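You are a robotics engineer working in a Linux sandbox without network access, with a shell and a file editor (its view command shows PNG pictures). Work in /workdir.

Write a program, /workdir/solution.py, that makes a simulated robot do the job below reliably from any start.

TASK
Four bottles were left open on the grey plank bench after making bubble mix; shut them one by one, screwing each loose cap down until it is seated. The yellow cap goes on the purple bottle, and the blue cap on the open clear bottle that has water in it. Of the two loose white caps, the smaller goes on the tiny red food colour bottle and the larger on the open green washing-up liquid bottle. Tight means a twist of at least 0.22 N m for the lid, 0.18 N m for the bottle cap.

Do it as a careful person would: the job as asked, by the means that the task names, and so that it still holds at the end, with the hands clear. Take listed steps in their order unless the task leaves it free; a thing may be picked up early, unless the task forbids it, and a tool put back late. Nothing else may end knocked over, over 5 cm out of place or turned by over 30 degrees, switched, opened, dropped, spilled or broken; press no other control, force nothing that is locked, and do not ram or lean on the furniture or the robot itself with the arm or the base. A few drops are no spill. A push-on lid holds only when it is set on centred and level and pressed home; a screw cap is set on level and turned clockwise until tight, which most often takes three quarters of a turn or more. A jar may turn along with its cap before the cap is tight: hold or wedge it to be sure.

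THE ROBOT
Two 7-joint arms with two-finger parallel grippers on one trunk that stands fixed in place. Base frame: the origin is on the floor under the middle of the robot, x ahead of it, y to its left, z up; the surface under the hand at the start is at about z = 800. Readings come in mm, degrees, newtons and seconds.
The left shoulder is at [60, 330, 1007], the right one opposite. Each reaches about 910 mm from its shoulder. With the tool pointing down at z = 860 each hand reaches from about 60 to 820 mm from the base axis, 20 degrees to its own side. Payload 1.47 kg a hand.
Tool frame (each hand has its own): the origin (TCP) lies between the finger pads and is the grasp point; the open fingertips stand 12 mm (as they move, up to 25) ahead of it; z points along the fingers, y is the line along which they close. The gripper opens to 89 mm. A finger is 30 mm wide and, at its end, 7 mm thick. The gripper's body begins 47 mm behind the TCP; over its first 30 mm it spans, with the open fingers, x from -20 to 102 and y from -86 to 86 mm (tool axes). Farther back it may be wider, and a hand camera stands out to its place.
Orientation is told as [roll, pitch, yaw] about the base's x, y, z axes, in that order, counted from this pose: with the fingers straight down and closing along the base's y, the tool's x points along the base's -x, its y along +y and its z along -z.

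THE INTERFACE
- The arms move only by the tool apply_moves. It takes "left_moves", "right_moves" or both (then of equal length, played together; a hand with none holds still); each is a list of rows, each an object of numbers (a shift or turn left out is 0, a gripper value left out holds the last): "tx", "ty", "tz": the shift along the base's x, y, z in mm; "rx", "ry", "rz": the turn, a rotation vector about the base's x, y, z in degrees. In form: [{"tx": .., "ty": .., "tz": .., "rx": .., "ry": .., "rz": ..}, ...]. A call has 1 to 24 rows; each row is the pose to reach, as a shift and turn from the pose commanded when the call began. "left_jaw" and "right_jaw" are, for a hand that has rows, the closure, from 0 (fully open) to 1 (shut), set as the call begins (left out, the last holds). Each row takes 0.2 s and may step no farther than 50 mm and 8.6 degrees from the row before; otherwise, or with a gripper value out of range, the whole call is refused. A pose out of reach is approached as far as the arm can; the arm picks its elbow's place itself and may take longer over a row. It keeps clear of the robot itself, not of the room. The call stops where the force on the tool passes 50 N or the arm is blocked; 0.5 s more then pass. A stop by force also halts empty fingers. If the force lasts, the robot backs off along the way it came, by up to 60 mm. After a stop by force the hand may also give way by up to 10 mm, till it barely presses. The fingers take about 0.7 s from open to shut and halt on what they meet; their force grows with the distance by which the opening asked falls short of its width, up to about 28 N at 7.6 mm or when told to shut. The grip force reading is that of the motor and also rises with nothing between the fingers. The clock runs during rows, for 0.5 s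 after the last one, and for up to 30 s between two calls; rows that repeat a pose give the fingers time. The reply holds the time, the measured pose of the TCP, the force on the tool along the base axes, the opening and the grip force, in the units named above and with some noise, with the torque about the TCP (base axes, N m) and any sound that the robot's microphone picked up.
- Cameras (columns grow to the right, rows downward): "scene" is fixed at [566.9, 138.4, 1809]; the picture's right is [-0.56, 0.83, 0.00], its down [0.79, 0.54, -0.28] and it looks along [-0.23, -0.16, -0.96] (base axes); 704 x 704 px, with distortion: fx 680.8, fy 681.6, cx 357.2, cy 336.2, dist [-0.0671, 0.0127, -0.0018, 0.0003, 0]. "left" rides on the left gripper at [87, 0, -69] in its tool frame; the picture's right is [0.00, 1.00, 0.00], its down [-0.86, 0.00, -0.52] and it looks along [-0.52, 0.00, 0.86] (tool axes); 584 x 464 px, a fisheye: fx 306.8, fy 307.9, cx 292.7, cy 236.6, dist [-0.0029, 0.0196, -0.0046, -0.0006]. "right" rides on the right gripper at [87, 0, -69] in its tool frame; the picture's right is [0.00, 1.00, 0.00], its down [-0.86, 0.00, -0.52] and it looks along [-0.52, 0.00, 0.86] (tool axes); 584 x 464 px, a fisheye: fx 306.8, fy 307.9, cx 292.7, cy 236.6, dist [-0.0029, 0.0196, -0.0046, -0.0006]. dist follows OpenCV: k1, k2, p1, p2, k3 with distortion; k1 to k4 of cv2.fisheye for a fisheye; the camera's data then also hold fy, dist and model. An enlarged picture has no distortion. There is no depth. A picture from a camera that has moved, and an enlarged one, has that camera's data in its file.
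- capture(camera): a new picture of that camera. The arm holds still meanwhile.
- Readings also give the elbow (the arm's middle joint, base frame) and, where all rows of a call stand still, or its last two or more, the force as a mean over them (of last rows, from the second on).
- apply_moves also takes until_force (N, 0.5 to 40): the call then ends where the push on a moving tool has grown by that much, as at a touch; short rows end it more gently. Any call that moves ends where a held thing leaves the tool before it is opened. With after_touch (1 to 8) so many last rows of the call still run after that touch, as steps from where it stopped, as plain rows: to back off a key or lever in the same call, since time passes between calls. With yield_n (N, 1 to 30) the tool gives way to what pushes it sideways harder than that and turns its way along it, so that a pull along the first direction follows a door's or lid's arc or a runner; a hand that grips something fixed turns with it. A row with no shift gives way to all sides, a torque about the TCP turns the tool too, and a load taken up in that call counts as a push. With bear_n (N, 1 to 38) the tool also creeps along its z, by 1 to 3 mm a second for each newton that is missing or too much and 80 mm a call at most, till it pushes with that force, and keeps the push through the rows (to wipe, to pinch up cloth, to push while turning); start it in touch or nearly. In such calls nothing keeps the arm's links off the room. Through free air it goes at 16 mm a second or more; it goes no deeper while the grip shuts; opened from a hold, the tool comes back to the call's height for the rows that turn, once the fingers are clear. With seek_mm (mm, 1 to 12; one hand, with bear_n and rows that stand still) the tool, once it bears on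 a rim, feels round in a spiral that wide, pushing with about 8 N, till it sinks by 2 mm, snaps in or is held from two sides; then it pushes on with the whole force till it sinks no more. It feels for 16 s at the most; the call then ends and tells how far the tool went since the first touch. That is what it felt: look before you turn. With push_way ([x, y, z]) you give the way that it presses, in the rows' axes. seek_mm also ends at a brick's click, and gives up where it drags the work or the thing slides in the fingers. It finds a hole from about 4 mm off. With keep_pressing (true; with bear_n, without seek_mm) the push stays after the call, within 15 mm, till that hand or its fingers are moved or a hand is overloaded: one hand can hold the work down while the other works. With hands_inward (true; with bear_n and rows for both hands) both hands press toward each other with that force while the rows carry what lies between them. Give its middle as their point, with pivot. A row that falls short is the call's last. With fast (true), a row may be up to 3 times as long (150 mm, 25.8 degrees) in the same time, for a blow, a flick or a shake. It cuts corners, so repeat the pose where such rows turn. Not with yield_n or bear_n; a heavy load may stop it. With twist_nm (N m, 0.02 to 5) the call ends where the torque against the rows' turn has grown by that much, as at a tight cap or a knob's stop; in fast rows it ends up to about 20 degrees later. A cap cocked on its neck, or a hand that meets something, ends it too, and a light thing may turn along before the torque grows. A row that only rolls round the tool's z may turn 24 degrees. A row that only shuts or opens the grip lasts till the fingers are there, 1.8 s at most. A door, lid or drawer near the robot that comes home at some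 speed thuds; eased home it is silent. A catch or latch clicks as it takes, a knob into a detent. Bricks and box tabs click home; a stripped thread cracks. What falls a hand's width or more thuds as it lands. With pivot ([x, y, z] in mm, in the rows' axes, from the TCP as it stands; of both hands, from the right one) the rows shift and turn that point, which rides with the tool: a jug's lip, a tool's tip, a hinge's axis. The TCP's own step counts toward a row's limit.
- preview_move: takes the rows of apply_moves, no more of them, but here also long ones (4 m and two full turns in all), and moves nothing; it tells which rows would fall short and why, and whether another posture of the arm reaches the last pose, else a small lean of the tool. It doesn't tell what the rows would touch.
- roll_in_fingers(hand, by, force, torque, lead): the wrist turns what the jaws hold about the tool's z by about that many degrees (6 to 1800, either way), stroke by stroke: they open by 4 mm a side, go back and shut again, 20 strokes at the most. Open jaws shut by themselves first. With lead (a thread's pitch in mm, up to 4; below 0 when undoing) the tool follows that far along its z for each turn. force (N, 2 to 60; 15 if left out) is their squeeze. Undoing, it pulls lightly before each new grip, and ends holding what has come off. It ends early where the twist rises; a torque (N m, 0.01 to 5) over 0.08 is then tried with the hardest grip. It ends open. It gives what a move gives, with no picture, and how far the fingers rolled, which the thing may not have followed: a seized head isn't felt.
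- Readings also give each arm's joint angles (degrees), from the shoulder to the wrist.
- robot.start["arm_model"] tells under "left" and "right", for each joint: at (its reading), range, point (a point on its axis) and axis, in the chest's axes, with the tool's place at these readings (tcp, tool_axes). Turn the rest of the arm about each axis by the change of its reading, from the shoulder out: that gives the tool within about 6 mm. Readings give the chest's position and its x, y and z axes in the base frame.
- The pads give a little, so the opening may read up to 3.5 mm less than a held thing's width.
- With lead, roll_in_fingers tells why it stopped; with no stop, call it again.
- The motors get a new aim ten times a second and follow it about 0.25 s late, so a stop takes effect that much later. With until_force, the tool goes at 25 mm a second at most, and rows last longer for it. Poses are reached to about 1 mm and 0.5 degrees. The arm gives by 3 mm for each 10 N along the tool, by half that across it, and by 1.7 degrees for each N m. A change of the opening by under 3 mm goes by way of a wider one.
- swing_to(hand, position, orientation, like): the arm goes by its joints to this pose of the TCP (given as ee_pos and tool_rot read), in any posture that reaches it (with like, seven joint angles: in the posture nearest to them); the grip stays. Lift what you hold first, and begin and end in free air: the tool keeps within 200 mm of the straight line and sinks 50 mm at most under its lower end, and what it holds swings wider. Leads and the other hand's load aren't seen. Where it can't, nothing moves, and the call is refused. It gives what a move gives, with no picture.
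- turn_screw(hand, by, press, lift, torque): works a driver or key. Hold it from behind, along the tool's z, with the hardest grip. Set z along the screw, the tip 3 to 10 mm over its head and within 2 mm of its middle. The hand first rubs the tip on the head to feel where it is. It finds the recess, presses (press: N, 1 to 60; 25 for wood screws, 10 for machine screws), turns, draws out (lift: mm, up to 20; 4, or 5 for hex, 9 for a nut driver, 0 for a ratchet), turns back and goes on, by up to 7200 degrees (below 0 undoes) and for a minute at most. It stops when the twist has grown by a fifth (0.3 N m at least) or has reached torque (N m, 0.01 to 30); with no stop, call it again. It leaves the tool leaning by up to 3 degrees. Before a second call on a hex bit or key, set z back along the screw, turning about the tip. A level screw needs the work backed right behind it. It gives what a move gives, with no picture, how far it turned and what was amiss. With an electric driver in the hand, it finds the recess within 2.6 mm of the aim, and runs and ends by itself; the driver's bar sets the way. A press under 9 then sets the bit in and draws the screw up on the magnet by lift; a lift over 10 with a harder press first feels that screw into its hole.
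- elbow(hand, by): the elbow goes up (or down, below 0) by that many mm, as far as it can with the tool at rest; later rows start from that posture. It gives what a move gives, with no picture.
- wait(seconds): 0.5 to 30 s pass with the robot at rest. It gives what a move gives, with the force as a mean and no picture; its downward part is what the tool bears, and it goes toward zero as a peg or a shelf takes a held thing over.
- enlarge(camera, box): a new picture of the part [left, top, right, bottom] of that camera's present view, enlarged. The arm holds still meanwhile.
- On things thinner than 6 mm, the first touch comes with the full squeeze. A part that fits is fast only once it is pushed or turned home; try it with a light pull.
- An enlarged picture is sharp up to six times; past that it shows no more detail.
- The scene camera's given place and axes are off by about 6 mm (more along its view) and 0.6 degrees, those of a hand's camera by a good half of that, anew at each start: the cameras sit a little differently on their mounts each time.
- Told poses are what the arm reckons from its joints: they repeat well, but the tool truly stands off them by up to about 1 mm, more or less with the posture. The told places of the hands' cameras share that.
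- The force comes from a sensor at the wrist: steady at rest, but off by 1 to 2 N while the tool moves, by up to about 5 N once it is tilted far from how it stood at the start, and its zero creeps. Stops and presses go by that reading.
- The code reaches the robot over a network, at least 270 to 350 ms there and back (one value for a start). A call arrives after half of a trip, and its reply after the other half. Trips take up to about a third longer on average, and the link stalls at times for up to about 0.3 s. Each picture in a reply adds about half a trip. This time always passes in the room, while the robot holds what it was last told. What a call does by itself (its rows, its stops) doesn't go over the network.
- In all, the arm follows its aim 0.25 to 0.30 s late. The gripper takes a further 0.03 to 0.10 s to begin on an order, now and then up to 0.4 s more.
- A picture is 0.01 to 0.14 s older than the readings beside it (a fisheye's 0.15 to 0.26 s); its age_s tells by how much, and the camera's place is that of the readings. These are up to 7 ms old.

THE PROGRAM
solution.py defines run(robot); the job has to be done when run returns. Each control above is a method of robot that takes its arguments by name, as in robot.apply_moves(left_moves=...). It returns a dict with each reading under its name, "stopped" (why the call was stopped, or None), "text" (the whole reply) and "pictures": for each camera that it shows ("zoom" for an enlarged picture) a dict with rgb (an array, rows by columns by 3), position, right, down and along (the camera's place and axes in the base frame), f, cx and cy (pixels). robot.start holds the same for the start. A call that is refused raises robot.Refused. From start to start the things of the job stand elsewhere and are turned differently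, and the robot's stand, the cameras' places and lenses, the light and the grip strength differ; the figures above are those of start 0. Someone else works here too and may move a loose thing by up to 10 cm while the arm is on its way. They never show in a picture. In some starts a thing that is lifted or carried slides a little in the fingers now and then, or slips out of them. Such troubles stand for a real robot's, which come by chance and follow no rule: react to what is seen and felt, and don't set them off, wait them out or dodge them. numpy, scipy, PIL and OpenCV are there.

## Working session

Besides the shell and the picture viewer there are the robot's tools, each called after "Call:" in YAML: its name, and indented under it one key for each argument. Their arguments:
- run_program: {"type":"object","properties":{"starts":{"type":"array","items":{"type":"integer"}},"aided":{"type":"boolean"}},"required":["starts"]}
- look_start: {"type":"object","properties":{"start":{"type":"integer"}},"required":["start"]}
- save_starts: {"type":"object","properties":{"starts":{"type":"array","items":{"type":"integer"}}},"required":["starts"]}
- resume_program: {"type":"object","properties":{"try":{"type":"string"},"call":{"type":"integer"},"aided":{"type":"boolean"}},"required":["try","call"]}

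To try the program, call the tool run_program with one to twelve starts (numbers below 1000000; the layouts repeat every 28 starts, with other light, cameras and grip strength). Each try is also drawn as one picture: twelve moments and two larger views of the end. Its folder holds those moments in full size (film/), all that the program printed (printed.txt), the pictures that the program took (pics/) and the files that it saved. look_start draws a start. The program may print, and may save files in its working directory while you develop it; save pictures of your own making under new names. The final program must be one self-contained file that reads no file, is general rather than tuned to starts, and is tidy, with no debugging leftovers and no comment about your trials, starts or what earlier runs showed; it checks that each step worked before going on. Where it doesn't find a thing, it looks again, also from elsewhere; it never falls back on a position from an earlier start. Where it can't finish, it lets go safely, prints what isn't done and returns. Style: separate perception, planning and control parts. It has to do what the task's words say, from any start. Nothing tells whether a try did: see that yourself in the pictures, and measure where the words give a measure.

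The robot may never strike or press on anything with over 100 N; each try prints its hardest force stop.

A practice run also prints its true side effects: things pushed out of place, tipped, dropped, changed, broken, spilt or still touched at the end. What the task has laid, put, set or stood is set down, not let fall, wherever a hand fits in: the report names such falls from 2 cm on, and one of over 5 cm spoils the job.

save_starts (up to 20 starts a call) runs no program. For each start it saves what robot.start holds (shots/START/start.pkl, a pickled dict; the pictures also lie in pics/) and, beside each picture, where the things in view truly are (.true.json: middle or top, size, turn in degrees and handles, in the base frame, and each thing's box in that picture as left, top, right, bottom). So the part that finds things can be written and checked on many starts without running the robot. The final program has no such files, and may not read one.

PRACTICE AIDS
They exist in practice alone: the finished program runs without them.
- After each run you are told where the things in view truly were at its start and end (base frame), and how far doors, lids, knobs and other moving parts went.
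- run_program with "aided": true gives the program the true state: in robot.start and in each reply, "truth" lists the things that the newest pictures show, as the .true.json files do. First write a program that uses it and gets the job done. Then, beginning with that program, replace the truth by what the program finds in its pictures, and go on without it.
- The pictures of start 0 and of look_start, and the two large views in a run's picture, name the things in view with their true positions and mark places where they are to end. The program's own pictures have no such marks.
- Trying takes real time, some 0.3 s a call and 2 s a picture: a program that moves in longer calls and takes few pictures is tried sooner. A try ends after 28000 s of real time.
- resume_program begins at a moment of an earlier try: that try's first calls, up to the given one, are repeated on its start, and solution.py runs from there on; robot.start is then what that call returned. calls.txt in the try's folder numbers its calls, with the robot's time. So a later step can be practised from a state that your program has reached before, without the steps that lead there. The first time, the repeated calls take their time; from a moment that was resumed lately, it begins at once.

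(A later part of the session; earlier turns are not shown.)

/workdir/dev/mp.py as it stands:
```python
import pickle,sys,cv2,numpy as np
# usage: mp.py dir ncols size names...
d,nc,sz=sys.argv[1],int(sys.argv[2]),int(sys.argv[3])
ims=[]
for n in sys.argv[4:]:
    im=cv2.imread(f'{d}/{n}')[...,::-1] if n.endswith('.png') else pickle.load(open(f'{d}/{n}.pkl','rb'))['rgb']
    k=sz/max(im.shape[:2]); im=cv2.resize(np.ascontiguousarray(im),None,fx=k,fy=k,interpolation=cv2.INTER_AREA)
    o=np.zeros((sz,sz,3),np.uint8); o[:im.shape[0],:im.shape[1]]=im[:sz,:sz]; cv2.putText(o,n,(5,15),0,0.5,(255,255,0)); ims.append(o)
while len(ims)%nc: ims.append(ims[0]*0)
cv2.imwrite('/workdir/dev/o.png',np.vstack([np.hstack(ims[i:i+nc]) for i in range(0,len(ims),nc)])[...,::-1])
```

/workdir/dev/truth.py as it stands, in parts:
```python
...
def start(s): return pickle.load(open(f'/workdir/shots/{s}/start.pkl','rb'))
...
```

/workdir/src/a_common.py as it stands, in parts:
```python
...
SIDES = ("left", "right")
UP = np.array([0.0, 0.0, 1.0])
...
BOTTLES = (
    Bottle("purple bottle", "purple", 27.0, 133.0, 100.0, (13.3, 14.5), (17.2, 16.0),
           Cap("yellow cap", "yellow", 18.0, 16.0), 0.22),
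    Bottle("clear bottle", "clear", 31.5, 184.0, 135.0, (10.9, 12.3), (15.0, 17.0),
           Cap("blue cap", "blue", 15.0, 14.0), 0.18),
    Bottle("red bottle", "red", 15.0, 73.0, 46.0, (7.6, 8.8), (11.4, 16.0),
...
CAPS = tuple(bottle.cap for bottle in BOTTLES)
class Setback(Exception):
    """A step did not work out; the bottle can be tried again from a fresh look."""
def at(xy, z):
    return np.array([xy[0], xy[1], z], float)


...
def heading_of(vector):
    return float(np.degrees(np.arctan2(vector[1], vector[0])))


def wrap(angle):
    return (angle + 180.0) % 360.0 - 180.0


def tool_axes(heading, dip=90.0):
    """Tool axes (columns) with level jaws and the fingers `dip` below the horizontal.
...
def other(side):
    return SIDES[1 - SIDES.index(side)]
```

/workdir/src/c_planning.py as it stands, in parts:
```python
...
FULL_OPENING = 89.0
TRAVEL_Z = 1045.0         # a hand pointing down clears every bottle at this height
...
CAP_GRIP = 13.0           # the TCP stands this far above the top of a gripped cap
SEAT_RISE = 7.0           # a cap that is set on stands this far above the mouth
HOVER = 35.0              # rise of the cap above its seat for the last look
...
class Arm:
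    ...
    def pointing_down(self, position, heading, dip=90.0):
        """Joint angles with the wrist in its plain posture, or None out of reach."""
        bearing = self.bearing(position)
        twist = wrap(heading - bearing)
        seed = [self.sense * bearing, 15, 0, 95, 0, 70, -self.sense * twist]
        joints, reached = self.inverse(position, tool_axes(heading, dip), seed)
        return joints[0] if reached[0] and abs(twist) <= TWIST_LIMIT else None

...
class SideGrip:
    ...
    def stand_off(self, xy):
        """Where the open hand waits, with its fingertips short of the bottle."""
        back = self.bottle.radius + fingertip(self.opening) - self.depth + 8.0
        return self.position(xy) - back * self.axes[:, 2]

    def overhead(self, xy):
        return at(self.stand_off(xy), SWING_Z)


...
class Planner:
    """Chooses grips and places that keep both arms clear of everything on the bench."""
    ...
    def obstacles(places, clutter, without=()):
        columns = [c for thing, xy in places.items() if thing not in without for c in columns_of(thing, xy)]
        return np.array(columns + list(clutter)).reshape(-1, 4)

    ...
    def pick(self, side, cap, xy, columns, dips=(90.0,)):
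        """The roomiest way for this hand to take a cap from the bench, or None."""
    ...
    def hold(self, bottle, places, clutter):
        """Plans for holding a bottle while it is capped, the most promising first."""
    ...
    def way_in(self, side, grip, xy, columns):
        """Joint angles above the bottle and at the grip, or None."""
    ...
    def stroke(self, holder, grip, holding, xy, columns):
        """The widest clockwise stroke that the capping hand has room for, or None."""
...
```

```bash
cd /workdir; cat > src/d_motion.py <<'E'

# ======================================================================================
# Control: moving one hand
# ======================================================================================

LEVEL = np.diag([-1.0, 1.0, -1.0])      # the tool's axes at orientation [0, 0, 0]
ROW_KEYS = ("tx", "ty", "tz", "rx", "ry", "rz")
MAX_ROWS = 24


class Link:
    """The robot, with its newest readings."""

    def __init__(self, robot):
        self.robot = robot
        self.readings = robot.start

    def call(self, name, **arguments):
        try:
            reply = getattr(self.robot, name)(**arguments)
        except self.robot.Refused as refusal:
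            raise Setback(f"{name} was refused: {refusal}") from None
        if "t" in reply:
            self.readings = reply
        return reply

    def picture(self, camera, box=None):
        if box is None:
            return self.call("capture", camera=camera)["pictures"][camera]
        return self.call("enlarge", camera=camera, box=[int(v) for v in box])["pictures"]["zoom"]


class Hand:
    def __init__(self, link, side, arm):
        self.link, self.side, self.arm = link, side, arm

    def reading(self, name):
        return np.array(self.link.readings[f"{self.side}_{name}"])

    @property
    def position(self):
        return self.reading("ee_pos")

    @property
    def axes(self):
        return Rotation.from_euler("xyz", self.reading("tool_rot"), degrees=True).as_matrix() @ LEVEL

    @property
    def opening(self):
        return float(self.reading("width"))

    @property
    def heading(self):
        """The way the hand faces, counted so that no turn crosses the wrist's limit."""
        return self.unwound(heading_of(self.axes[:, 0] + self.axes[:, 2]), self.position)

    def unwound(self, heading, position):
        bearing = self.arm.bearing(position)
        return bearing + wrap(heading - bearing)

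    def play(self, rows, opening=None, **options):
        """Run rows (shift and turn); returns why the robot stopped them, if it did."""
        options[f"{self.side}_moves"] = [dict(zip(ROW_KEYS, map(float, row))) for row in rows]
        if opening is not None:
            options[f"{self.side}_jaw"] = float(np.clip(1.0 - opening / FULL_OPENING, 0.0, 1.0))
        return self.link.call("apply_moves", **options)["stopped"]

    def shift(self, offset, turn=(0.0, 0.0, 0.0), step=40.0, settle=0, **options):
        """A straight move from the commanded pose, in as many calls as it needs."""
        whole = np.concatenate([offset, turn])
        count = int(max(1, np.ceil(np.linalg.norm(offset) / step), np.ceil(np.linalg.norm(turn) / 8.0)))
        shares = np.minimum(np.arange(count + settle + 1) / count, 1.0)
        for first in range(0, len(shares) - 1, MAX_ROWS - 4):
            part = shares[first + 1:first + MAX_ROWS - 3] - shares[first]
            stopped = self.play(part[:, None] * whole, **options)
            if stopped:
                return stopped
        return None

    def toward(self, position, axes=None, **options):
        """Move straight toward a pose; returns why the robot stopped, if it did."""
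        turn = np.zeros(3) if axes is None else Rotation.from_matrix(axes @ self.axes.T).as_rotvec(degrees=True)
        return self.shift(position - self.position, turn, **options)

    def go(self, position, axes=None, within=4.0, **options):
        """Move through free air and check the arrival."""
        for _ in range(3):
            stopped = self.toward(position, axes, settle=2 if within < 2.0 else 0, **options)
            if stopped:
                raise Setback(f"the {self.side} hand was stopped: {stopped}")
            if np.linalg.norm(position - self.position) < within:
                return
        if np.linalg.norm(position - self.position) > within + 1.5:
            raise Setback(f"the {self.side} hand does not get to {np.round(position)}")

    def face(self, position, heading, dip=90.0, **options):
        """Go to a pose with the fingers pointing down, turning the way that the wrist allows."""
        turn = self.unwound(heading, position) - self.heading
        if abs(turn) > 120.0:
            share = 1.0 - 90.0 / abs(turn)
            self.shift(share * (position - self.position), share * turn * UP)
        self.go(position, tool_axes(heading, dip), **options)

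    def swing(self, position, axes, posture):
        """Change the arm's posture, high above the bench."""
        orientation = Rotation.from_matrix(axes @ LEVEL.T).as_euler("xyz", degrees=True)
        reply = self.link.call("swing_to", hand=self.side, position=position.tolist(),
                               orientation=orientation.tolist(), like=posture.tolist())
        if reply["stopped"] or np.linalg.norm(position - self.position) > 15.0:
            raise Setback(f"the {self.side} arm did not swing to {np.round(position)}")

    def open_to(self, opening):
        self.play([np.zeros(6)], opening)

    def shut(self):
        self.open_to(0.0)
        return self.opening

E
cat > dev/exp_hold.py <<'E'
import pickle,time
NAMES={'food colour bottle':2,'washing-up liquid bottle':3,'empty plastic bottle':1,'bubble mix bottle':0}
def parse(things):
    out={}
    for t in things:
        if t['name'] in NAMES: out[BOTTLES[NAMES[t['name']]]]=t
        elif t['name']=='bottle cap': out[CAPS[1]]=t
        elif t['name']=='lid': out[{36:CAPS[0],24:CAPS[2],32:CAPS[3]}.get(round(sorted(t['size'])[1]))]=t
    return out
def run(robot):
    np.set_printoptions(precision=1,suppress=True,linewidth=200)
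    link=Link(robot); pl=Planner(robot.start); H={s:Hand(link,s,pl.arms[s]) for s in SIDES}
    T=parse(robot.start['truth']); P={k:np.array(v['centre'][:2]) for k,v in T.items()}
    def shot(name,cam):
        r=link.call('capture',camera=cam); T.update(parse(r['truth'])); pickle.dump(dict(r['pictures'][cam]),open(name+'.pkl','wb'))
    def rest(s):
        p=pl.rest(s); H[s].swing(p,tool_axes(0),pl.arms[s].pointing_down(p,0))
    def info(b): return [(T[k]['centre'],T[k]['yaw'],T[k]['tilt']) for k in (b,b.cap)]
    for s in SIDES: rest(s)
    for b in [BOTTLES[2],BOTTLES[1]]:
        plan=next(pl.hold(b,P,[])); h=H[plan.holder]; c=H[other(plan.holder)]; g=plan.grip; cap=b.cap
        pk=pl.pick(c.side,cap,P[cap],pl.obstacles(P,[],(cap,)))
        print(b.name,plan.holder,g.heading,plan.stroke,plan.route,pk)
        c.face(at(P[cap],TRAVEL_Z),pk.heading,opening=pk.opening); c.go(pk.position(cap,P[cap]),within=0.5); print('cap',c.shut())
        c.go(at(P[cap],TRAVEL_Z)); c.face(at(pl.rest(c.side),TRAVEL_Z),np.mean(plan.stroke))
        h.swing(g.overhead(P[b]),g.axes,plan.posture); print('planned',plan.posture,'got',h.reading('joint angles'))
        h.go(g.stand_off(P[b]),g.axes,opening=g.opening); shot(b.colour+'_off',h.side)
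        h.go(g.position(P[b]),g.axes,within=1,step=10); print('planned',pl.way_in(h.side,g,P[b],np.empty((0,4)))[1],'got',h.reading('joint angles'))
        print('bottle',h.shut(),h.reading('wrist_force'),h.reading('finger_force')); shot(b.colour+'_held',h.side); print(info(b))
        xy=np.array(T[b]['centre'][:2]); seat=at(xy,b.top+SEAT_RISE+CAP_GRIP)
        c.face(at(xy,TRAVEL_Z),plan.stroke[0]); c.go(seat+HOVER*UP,within=0.4); shot(b.colour+'_hover',c.side)
        print(c.toward(seat-8*UP,step=5,until_force=4),c.position,seat); shot(b.colour+'_on',h.side); shot(b.colour+'_sc','scene'); print(info(b))
        span=plan.stroke[0]-plan.stroke[1]; total=0; z=c.position[2]; done=False
        for k in range(12):
            tq=[]
            for i in range(int(span//15)):
                st=c.play([[0,0,0,0,0,-15]]*3,**({'bear_n':4} if k==0 else {})); total+=15
                tq.append(float(c.reading('ft_torque')[2]))
                if st: print(st)
                if len(tq)>2 and min(tq[-3:])>0.25: done=True; break
            shot(b.colour+'_k%d'%k,c.side); print(total,tq,c.position,c.reading('wrist_force'),info(b), link.readings.get('sound',''))
            z=c.position[2]
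            c.open_to(2*cap.radius+10)
            if done or total>800: break
            c.face(at(xy,z),plan.stroke[0],within=0.6); c.shut()
        c.go(at(xy,TRAVEL_Z)); c.face(pl.rest(c.side),0)
        h.open_to(g.opening); h.go(g.stand_off(xy),step=15); h.go(g.overhead(xy)); rest(h.side)
        del P[cap]
E
cat src/a_common.py src/c_planning.py src/d_motion.py dev/exp_hold.py > solution.py
```

```text
(no output)
```

Call:
run_program:
  starts: [2]
  aided: true

```text
start 2: the program ran to its end; ended at 332 s after 183 calls; force stops 0; side effects: spare broken; picture: runs/008_start2/film.png
truly, at the start (base frame, mm): food colour bottle middle [574.0, 210.0, 836.0], turned -22.0 degrees; washing-up liquid bottle middle [652.0, 35.0, 881.0], turned 17.0 degrees; empty plastic bottle middle [498.0, -18.0, 892.0], turned 136.0 degrees; bubble mix bottle middle [492.0, -239.0, 866.0], turned 69.0 degrees; lid middle [390.0, 200.0, 808.0], turned -90.0 degrees; bottle cap middle [390.0, -230.0, 807.0], turned -90.0 degrees; lid middle [390.0, 60.0, 808.0], turned -90.0 degrees; lid middle [390.0, -90.0, 808.0], turned -90.0 degrees
truly, at the end (base frame, mm): food colour bottle middle [572.0, 209.0, 836.0], turned -46.0 degrees; washing-up liquid bottle middle [652.0, 35.0, 881.0], turned 17.0 degrees; empty plastic bottle middle [499.0, -18.0, 892.0], turned 128.0 degrees; bubble mix bottle middle [492.0, -239.0, 866.0], turned 69.0 degrees; lid middle [390.0, 200.0, 808.0], turned -90.0 degrees; lid middle [572.0, 209.0, 868.0], turned 132.0 degrees; bottle base middle [605.0, 500.0, 812.0], turned -80.0 degrees; sponge middle [610.0, -550.0, 816.0]; bottle cap middle [499.0, -18.0, 979.0], turned -99.0 degrees; lid middle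 [390.0, -90.0, 808.0], turned -90.0 degrees; bottomless bottle middle [725.0, 400.0, 880.0], turned -60.0 degrees
 pose now lies on the row's line, as far along as the tool got [574.4 209.7 892.4] [574. 210. 893.]
[([574.0, 210.0, 837.0], -22.0, 0), ([574.0, 210.0, 872.0], 66.0, 0)]
90 [0.03, 0.02, 0.03, 0.03, 0.02, 0.02] [574.9 209.5 891.4] [-1.8  0.7  4. ] [([575.0, 210.0, 836.0], -22.0, 0), ([575.0, 210.0, 870.0], -23.0, 0)] 
180 [0.0, 0.01, 0.0, -0.01, 0.01, -0.01] [574.2 210.  890.9] [0.7 0.1 0.1] [([574.0, 210.0, 837.0], -22.0, 0), ([574.0, 210.0, 870.0], -113.0, 0)] 
270 [0.0, 0.0, 0.01, 0.0, 0.16, 0.25] [574.2 209.7 890.1] [ 1.1 -0.2  0.4] [([574.0, 210.0, 837.0], -22.0, 0), ([574.0, 210.0, 869.0], 164.0, 0)] 
330 [0.2, 0.4, 0.26, 0.3] [574.4 210.2 890. ] [ 0.7 -2.5  0.3] [([572.0, 209.0, 837.0], -47.0, 0), ([572.0, 209.0, 869.0], 131.0, 0)] 
clear bottle left -18.0 (np.float64(125.45164789730111), np.float64(-54.54835210269889)) [array([498., -18.])] PickPlan(side='right', heading=np.float64(126.84122636552699), dip=90.0, opening=50.0)
cap 29.9
planned [  45.9  -22.2    0.   139.4 -109.5   28.6  119.8] got [  44.7  -22.2    1.   139.4 -109.3   28.3  119.7]
planned [  48.9   18.2    0.   138.9 -143.2   55.9  166.1] got [  45.7   18.3    3.1  139.  -143.4   56.5  165.5]
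bottle 53.6 [-1.9  0.2  2. ] 20.9
[([500.0, -18.0, 892.0], 136.0, 0), ([351.0, -412.0, 1025.0], 179.0, 0)]
stopped in row 9 (right hand): the force on the tool changed by as much as was asked; the commanded pose now lies on the row's line, as far along as the tool got [ 500.   -18.8 1001.9] [ 500.  -18. 1004.]
[([500.0, -18.0, 892.0], 136.0, 0), ([500.0, -18.0, 982.0], -91.0, 0)]
180 [-0.02, -0.03, 0.01, 0.01, 0.01, 0.01, 0.01, 0.02, 0.01, 0.02, 0.02, 0.01] [ 499.2  -17.7 1000.1] [-0.9 -1.   3.6] [([500.0, -18.0, 892.0], 136.0, 0), ([500.0, -18.0, 980.0], 91.0, 0)] 
360 [-0.02, 0.0, 0.0, -0.01, -0.01, 0.0, 0.0, -0.01, -0.01, 0.0, 0.14, 0.17] [500.  -18.  998.9] [-0.7  0.  -3.8] [([500.0, -18.0, 893.0], 134.0, 0), ([500.0, -17.0, 980.0], -88.0, 0)] 
540 [0.34, 0.18, 0.31, 0.43, 0.24, 0.28, 0.38, 0.18, 0.28, 0.41, 0.16, 0.32] [499.8 -18.  998.4] [-0.8 -1.3 -0.4] [([499.0, -17.0, 892.0], 128.0, 0), ([499.0, -17.0, 979.0], -100.0, 0)] 
720 [0.38, 0.16, 0.28, 0.45, 0.18, 0.3, 0.34, 0.14, 0.28, 0.39, 0.18, 0.3] [499.8 -17.9 999.3] [-0.3 -1.6 -0.6] [([499.0, -17.0, 892.0], 128.0, 0), ([499.0, -17.0, 979.0], -100.0, 0)] 
900 [0.32, 0.18, 0.32, 0.41, 0.2, 0.31, 0.34, 0.18, 0.33, 0.4, 0.17, 0.29] [499.7 -18.1 998.9] [-0.5 -2.  -0.4] [([499.0, -17.0, 892.0], 128.0, 0), ([499.0, -16.0, 979.0], -100.0, 1)]
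```

```bash
cd /workdir; head -8 runs/008_start2/printed.txt | cut -c1-250; ls runs/008_start2/film; python3 dev/mp.py runs/008_start2 3 500 red_off red_on red_hover clear_off clear_held clear_k4
```

```text
red bottle right 30.0 (np.float64(76.84799813754002), np.float64(-13.15200186245998)) [array([574., 210.])] PickPlan(side='left', heading=np.float64(-79.30417501941771), dip=90.0, opening=44.0)
cap 23.8
planned [  47.7   14.2    0.    99.4 -109.9   18.1  116. ] got [  45.1   14.3    3.1   99.4 -109.8   18.6  115.5]
planned [  50.6   42.5    0.    97.  -146.    36.9  157.7] got [  44.3   42.7    7.4   97.4 -146.5   39.   153.6]
bottle 29.5 [-0.9 -1.5 -1.4] 22.7
[([574.0, 210.0, 837.0], -22.0, 0), ([351.0, 412.0, 1024.0], 21.0, 0)]
stopped in row 9 (left hand): the force on the tool changed by as much as was asked; the commanded pose now lies on the row's line, as far along as the tool got [574.4 209.7 892.4] [574. 210. 893.]
[([574.0, 210.0, 837.0], -22.0, 0), ([574.0, 210.0, 872.0], 66.0, 0)]
00_0s.png
01_26s.png
02_44s.png
03_63s.png
04_87s.png
05_104s.png
06_134s.png
07_162s.png
08_190s.png
09_239s.png
10_281s.png
11_332s.png
```

View /workdir/dev/o.png

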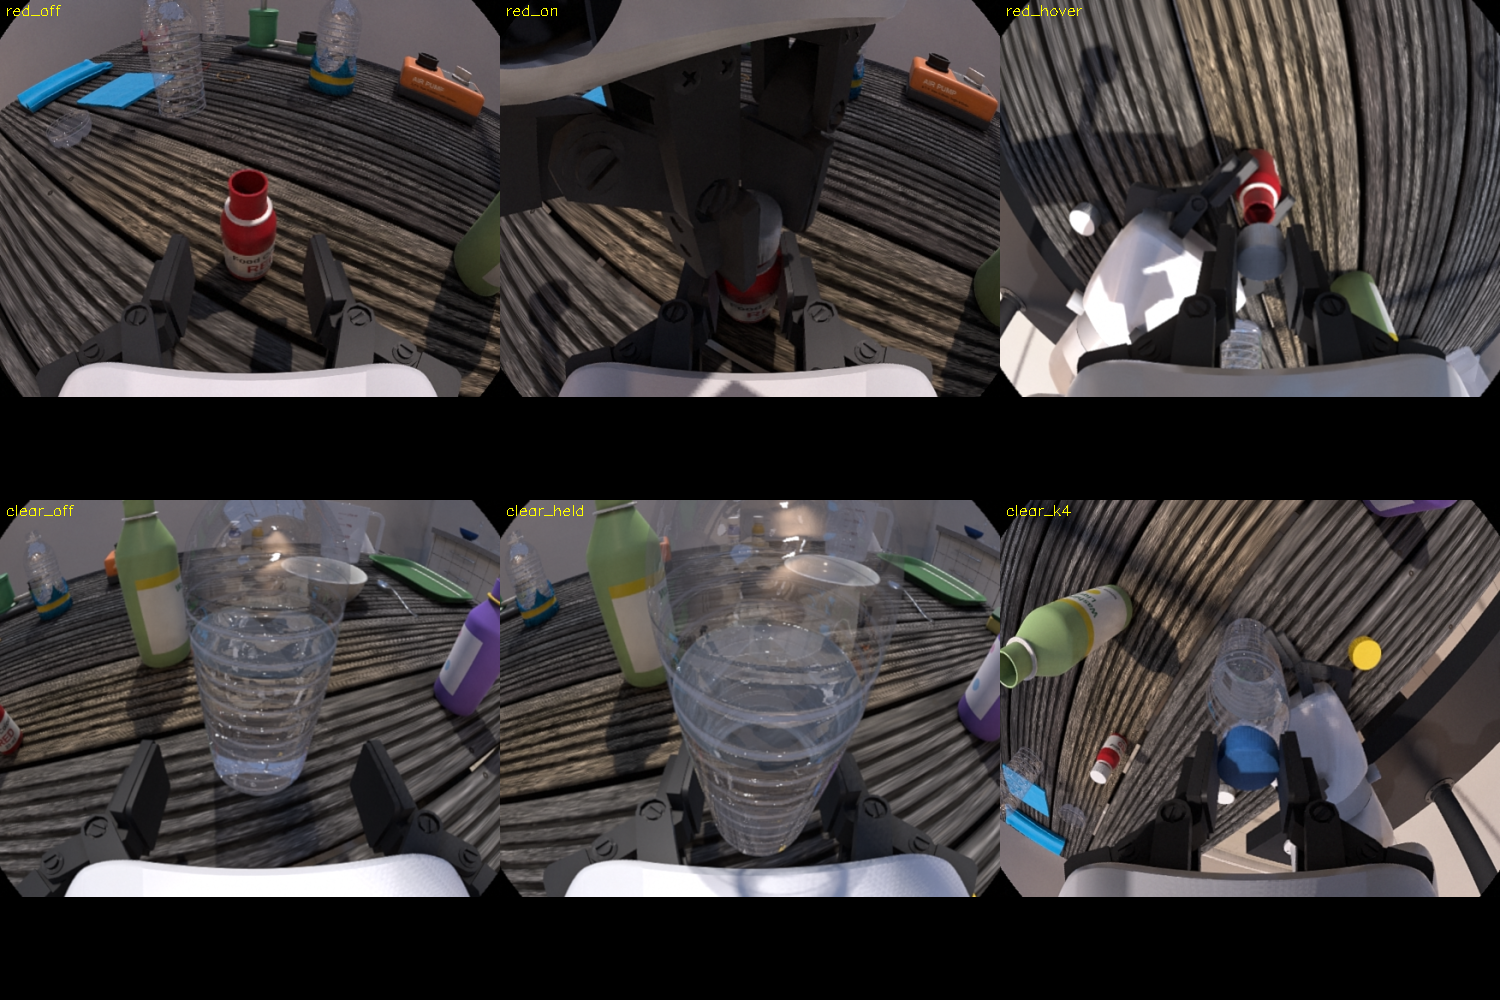

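```bash
cd /workdir; grep -n "swing_to\|capture" runs/008_start2/calls.txt | awk '{printf "%s %s %s; ", $1,$2,$4}'; cat > solution.py <<'E'
def run(robot):
    r=robot.wait(seconds=1)
    print(r['left_width'],r['left_finger_force'],r['left_ee_pos'],r['right_ee_pos'])
    r=robot.apply_moves(left_moves=[{}],left_jaw=0)
E
sed -n 76,92p runs/008_start2/calls.txt | tr '\n' ';'
```

```text
1:1 3.4 swing_to; 2:2 6.8 swing_to; 9:9 26.2 swing_to; 11:11 29.0 capture; 14:14 33.2 capture; 19:19 41.6 capture; 21:21 44.9 capture; 22:22 45.4 capture; 29:29 55.3 capture; 40:40 74.9 capture; 51:51 93.2 capture; 61:61 109.1 capture; 68:68 125.3 swing_to; 77:77 147.9 swing_to; 79:79 150.6 capture; 83:83 157.3 capture; 88:88 166.7 capture; 90:90 170.3 capture; 91:91 170.8 capture; 104:104 189.7 capture; 121:121 220.4 capture; 140:140 253.4 capture; 159:159 286.0 capture; 176:176 315.8 capture; 183:183 331.6 swing_to; 76 144.1 s apply_moves;77 147.9 s swing_to;78 150.2 s apply_moves;79 150.6 s capture;80 153.1 s apply_moves;81 154.6 s apply_moves;82 156.7 s apply_moves;83 157.3 s capture;84 161.7 s apply_moves;85 163.2 s apply_moves;86 164.8 s apply_moves;87 166.4 s apply_moves;88 166.7 s capture;89 169.8 s apply_moves;90 170.3 s capture;91 170.8 s capture;92 172.5 s apply_moves;
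```

Call:
resume_program:
  try: "008_start2"
  call: 83

```text
start 2: the program ran to its end; ended at 161 s after 2 calls; force stops 0; side effects: spare broken; spare/cap is still touched; picture: runs/009_start2/film.png
truly, at the start (base frame, mm): food colour bottle middle [574.0, 210.0, 836.0], turned -22.0 degrees; washing-up liquid bottle middle [652.0, 35.0, 881.0], turned 17.0 degrees; empty plastic bottle middle [498.0, -18.0, 892.0], turned 136.0 degrees; bubble mix bottle middle [492.0, -239.0, 866.0], turned 69.0 degrees; lid middle [390.0, 200.0, 808.0], turned -90.0 degrees; bottle cap middle [390.0, -230.0, 807.0], turned -90.0 degrees; lid middle [390.0, 60.0, 808.0], turned -90.0 degrees; lid middle [390.0, -90.0, 808.0], turned -90.0 degrees
truly, at the end (base frame, mm): food colour bottle middle [572.0, 209.0, 836.0], turned -46.0 degrees; washing-up liquid bottle middle [652.0, 35.0, 881.0], turned 17.0 degrees; empty plastic bottle middle [500.0, -18.0, 892.0], turned 136.0 degrees; bubble mix bottle middle [492.0, -239.0, 866.0], turned 69.0 degrees; bottle cap middle [351.0, -412.0, 1025.0], turned 179.0 degrees; lid middle [390.0, -90.0, 808.0], turned -90.0 degrees; lid middle [572.0, 209.0, 868.0], turned 132.0 degrees; lid middle [390.0, 200.0, 808.0], turned -90.0 degrees; shallow bowl middle [760.0, -220.0, 822.0], turned -90.0 degrees; sponge middle [610.0, -550.0, 816.0]; teaspoon middle [720.0, -360.0, 807.0], turned -10.0 degrees
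52.9 19.2 [490.8, -15.7, 848.5] [349.8, -411.8, 1045.6]
```

```bash
cd /workdir; cat > solution.py <<'E'
def run(robot):
    for w in [66,63,61,59,57,56,55,54,53,52,51,50,48]:
        robot.apply_moves(left_moves=[{}],left_jaw=1-72/89)
        r=robot.apply_moves(left_moves=[{}]*5,left_jaw=1-w/89)
        print(w,r['left_width'],r['left_finger_force'],r['left_wrist_force'],{k:v for k,v in r.items() if not k.startswith(('left','right','chest','text','pictures'))})
    r=robot.apply_moves(left_moves=[{}],left_jaw=0)
E
```

```text
(no output)
```

Call:
resume_program:
  try: "008_start2"
  call: 81

```text
start 2: the program ran to its end; ended at 204 s after 27 calls; force stops 0; side effects: spare broken; spare/cap is still touched; picture: runs/010_start2/film.png
truly, at the start (base frame, mm): food colour bottle middle [574.0, 210.0, 836.0], turned -22.0 degrees; washing-up liquid bottle middle [652.0, 35.0, 881.0], turned 17.0 degrees; empty plastic bottle middle [498.0, -18.0, 892.0], turned 136.0 degrees; bubble mix bottle middle [492.0, -239.0, 866.0], turned 69.0 degrees; lid middle [390.0, 200.0, 808.0], turned -90.0 degrees; bottle cap middle [390.0, -230.0, 807.0], turned -90.0 degrees; lid middle [390.0, 60.0, 808.0], turned -90.0 degrees; lid middle [390.0, -90.0, 808.0], turned -90.0 degrees
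truly, at the end (base frame, mm): food colour bottle middle [572.0, 209.0, 836.0], turned -46.0 degrees; washing-up liquid bottle middle [652.0, 35.0, 881.0], turned 17.0 degrees; empty plastic bottle middle [503.0, -19.0, 892.0], turned 134.0 degrees; bubble mix bottle middle [492.0, -239.0, 866.0], turned 69.0 degrees; bottle cap middle [351.0, -412.0, 1025.0], turned 180.0 degrees; lid middle [390.0, -90.0, 808.0], turned -90.0 degrees; lid middle [572.0, 209.0, 868.0], turned 132.0 degrees; lid middle [390.0, 200.0, 808.0], turned -90.0 degrees; shallow bowl middle [760.0, -220.0, 822.0], turned -90.0 degrees; sponge middle [610.0, -550.0, 816.0]; teaspoon middle [720.0, -360.0, 807.0], turned -10.0 degrees
66 65.9 0.1 [-1.3, -0.2, 1.6] {'stopped': None, 't': 158.1}
63 63.4 0.2 [-1.7, -1.2, 2.1] {'stopped': None, 't': 161.7}
61 61.9 2.5 [-1.7, -0.4, 2.1] {'stopped': None, 't': 165.1}
59 61.2 4.6 [-1.8, -0.6, 2.2] {'stopped': None, 't': 168.6}
57 60.1 7.8 [-1.7, -0.6, 1.9] {'stopped': None, 't': 172.1}
56 59.8 10.5 [-1.7, -0.5, 2.0] {'stopped': None, 't': 175.5}
55 59.8 11.1 [-2.1, -0.3, 2.3] {'stopped': None, 't': 179.0}
54 59.0 13.1 [-1.7, -0.4, 1.8] {'stopped': None, 't': 183.4}
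53 58.7 13.4 [-1.7, -0.4, 2.0] {'stopped': None, 't': 187.6}
52 57.6 13.4 [-2.1, -0.5, 2.1] {'stopped': None, 't': 191.0}
51 56.9 13.9 [-1.4, -0.7, 1.9] {'stopped': None, 't': 194.5}
50 56.5 13.8 [-1.5, -0.3, 2.0] {'stopped': None, 't': 198.5}
48 54.4 14.0 [-0.6, -0.2, 1.8] {'stopped': None, 't': 202.4, 'heard': 'crack'}
```

```bash
cd /workdir; cat > dev/t5.py <<'E'
import pickle,sys; sys.path.insert(0,'dev')
from geo import *; from truth import *
def crop(s,k,half=30,z=3):
    t=parse(json.load(open(f'shots/{s}/pics/000_scene.true.json'))['things'])
    im=np.pad(start(s)['pictures']['scene']['rgb'],((60,60),(60,60),(0,0)))
    if k not in t: return np.zeros((2*half*z,2*half*z,3),np.uint8)
    b=t[k]['box']; u,v=(b[0]+b[2])//2+60,(b[1]+b[3])//2+60
    return cv2.putText(cv2.resize(im[v-half:v+half,u-half:u+half],None,fx=z,fy=z,interpolation=cv2.INTER_CUBIC),str(s),(2,12),0,0.4,(255,255,0))
rows=[np.hstack([crop(s,'clear') for s in range(r,r+10)]) for r in range(0,40,10)]
rows+=[np.hstack([crop(s,k,15,3) for s in range(r,r+20)]) for k in ['red','small'] for r in (0,20)]
cv2.imwrite('dev/o.png',np.vstack(rows)[...,::-1])
E
python3 dev/t5.py
```

```text
(no output)
```

View /workdir/dev/o.png

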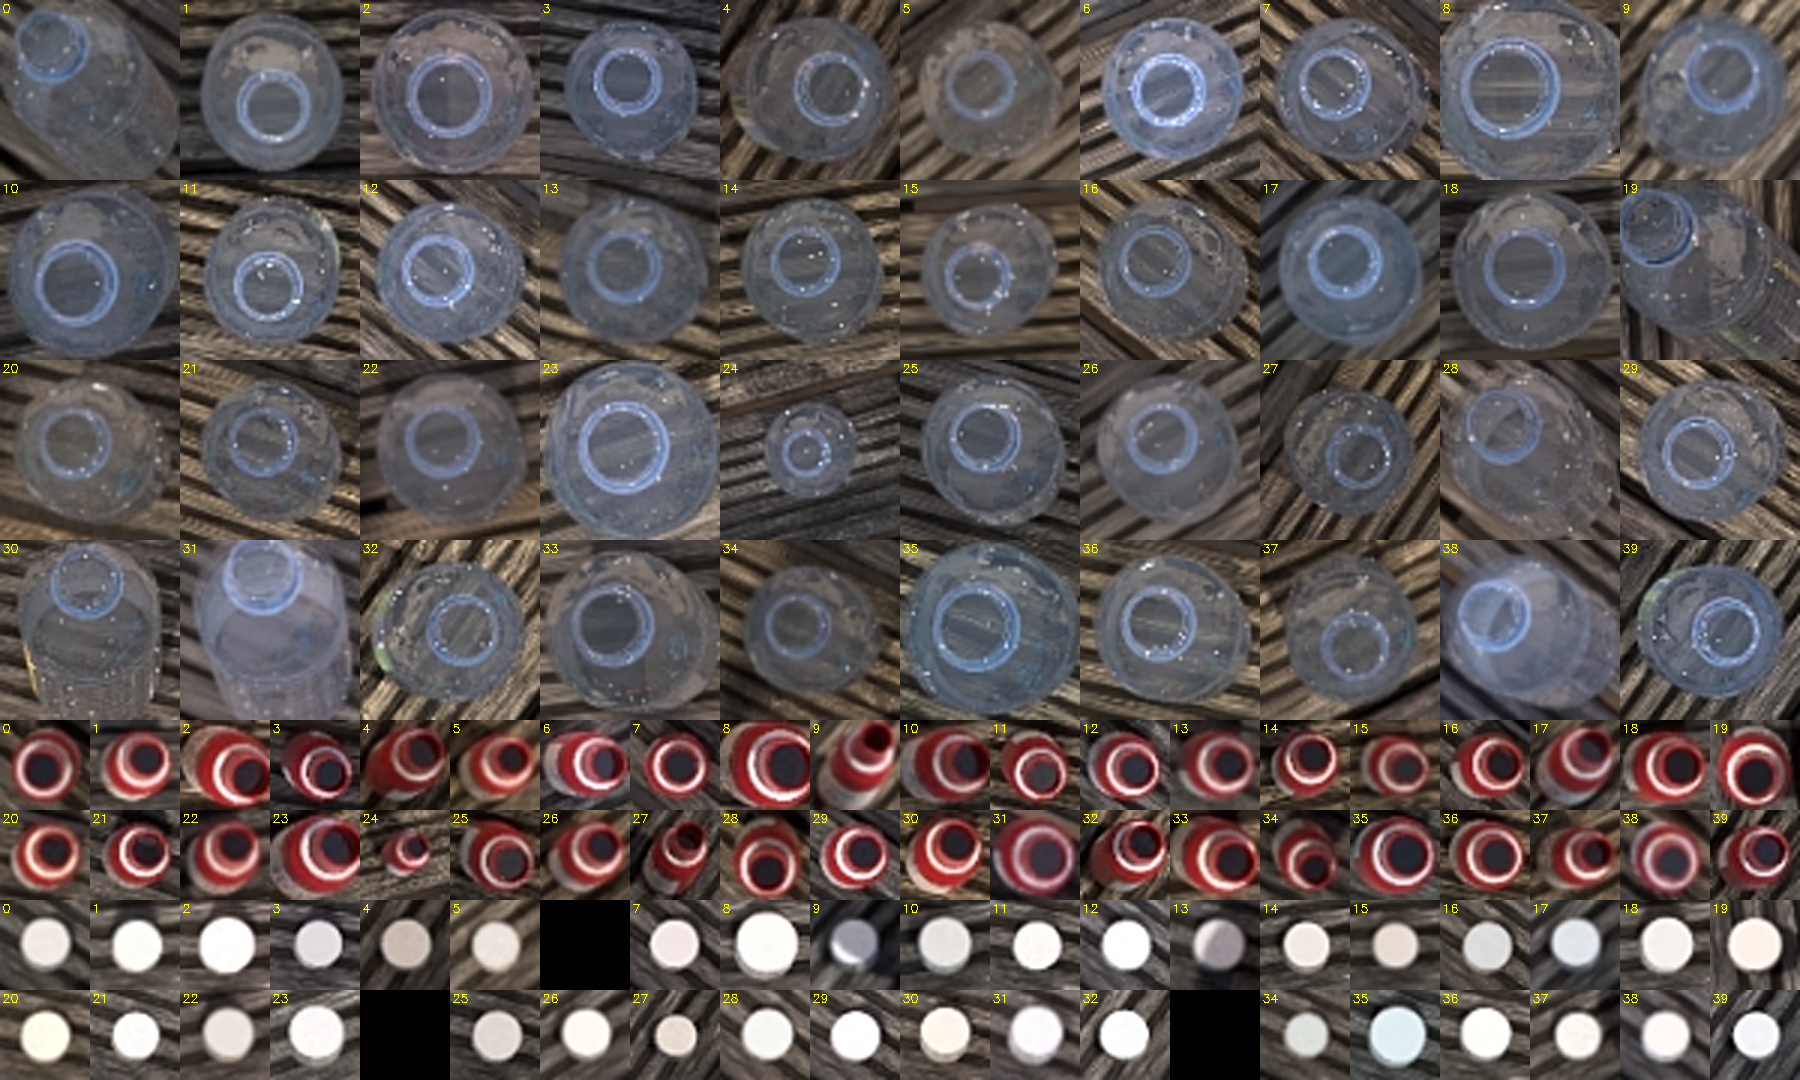

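Call:
save_starts:
  starts: [40,41,42,43,44,45,46,47,48,49,50,51,52,53,54,55,56,57,58,59]

```text
shots/40: start.pkl, pics/000_scene.true.json, pics/000_right.true.json, pics/000_left.true.json
shots/41: start.pkl, pics/000_scene.true.json, pics/000_right.true.json, pics/000_left.true.json
shots/42: start.pkl, pics/000_scene.true.json, pics/000_right.true.json, pics/000_left.true.json
shots/43: start.pkl, pics/000_scene.true.json, pics/000_right.true.json, pics/000_left.true.json
shots/44: start.pkl, pics/000_scene.true.json, pics/000_right.true.json, pics/000_left.true.json
shots/45: start.pkl, pics/000_scene.true.json, pics/000_right.true.json, pics/000_left.true.json
shots/46: start.pkl, pics/000_scene.true.json, pics/000_right.true.json, pics/000_left.true.json
shots/47: start.pkl, pics/000_scene.true.json, pics/000_right.true.json, pics/000_left.true.json
shots/48: start.pkl, pics/000_scene.true.json, pics/000_right.true.json, pics/000_left.true.json
shots/49: start.pkl, pics/000_scene.true.json, pics/000_right.true.json, pics/000_left.true.json
shots/50: start.pkl, pics/000_scene.true.json, pics/000_right.true.json, pics/000_left.true.json
shots/51: start.pkl, pics/000_scene.true.json, pics/000_right.true.json, pics/000_left.true.json
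shots/52: start.pkl, pics/000_scene.true.json, pics/000_right.true.json, pics/000_left.true.json
shots/53: start.pkl, pics/000_scene.true.json, pics/000_right.true.json, pics/000_left.true.json
shots/54: start.pkl, pics/000_scene.true.json, pics/000_right.true.json, pics/000_left.true.json
shots/55: start.pkl, pics/000_scene.true.json, pics/000_right.true.json, pics/000_left.true.json
shots/56: start.pkl, pics/000_scene.true.json, pics/000_right.true.json, pics/000_left.true.json
shots/57: start.pkl, pics/000_scene.true.json, pics/000_right.true.json, pics/000_left.true.json
shots/58: start.pkl, pics/000_scene.true.json, pics/000_right.true.json, pics/000_left.true.json
shots/59: start.pkl, pics/000_scene.true.json, pics/000_right.true.json, pics/000_left.true.json
```

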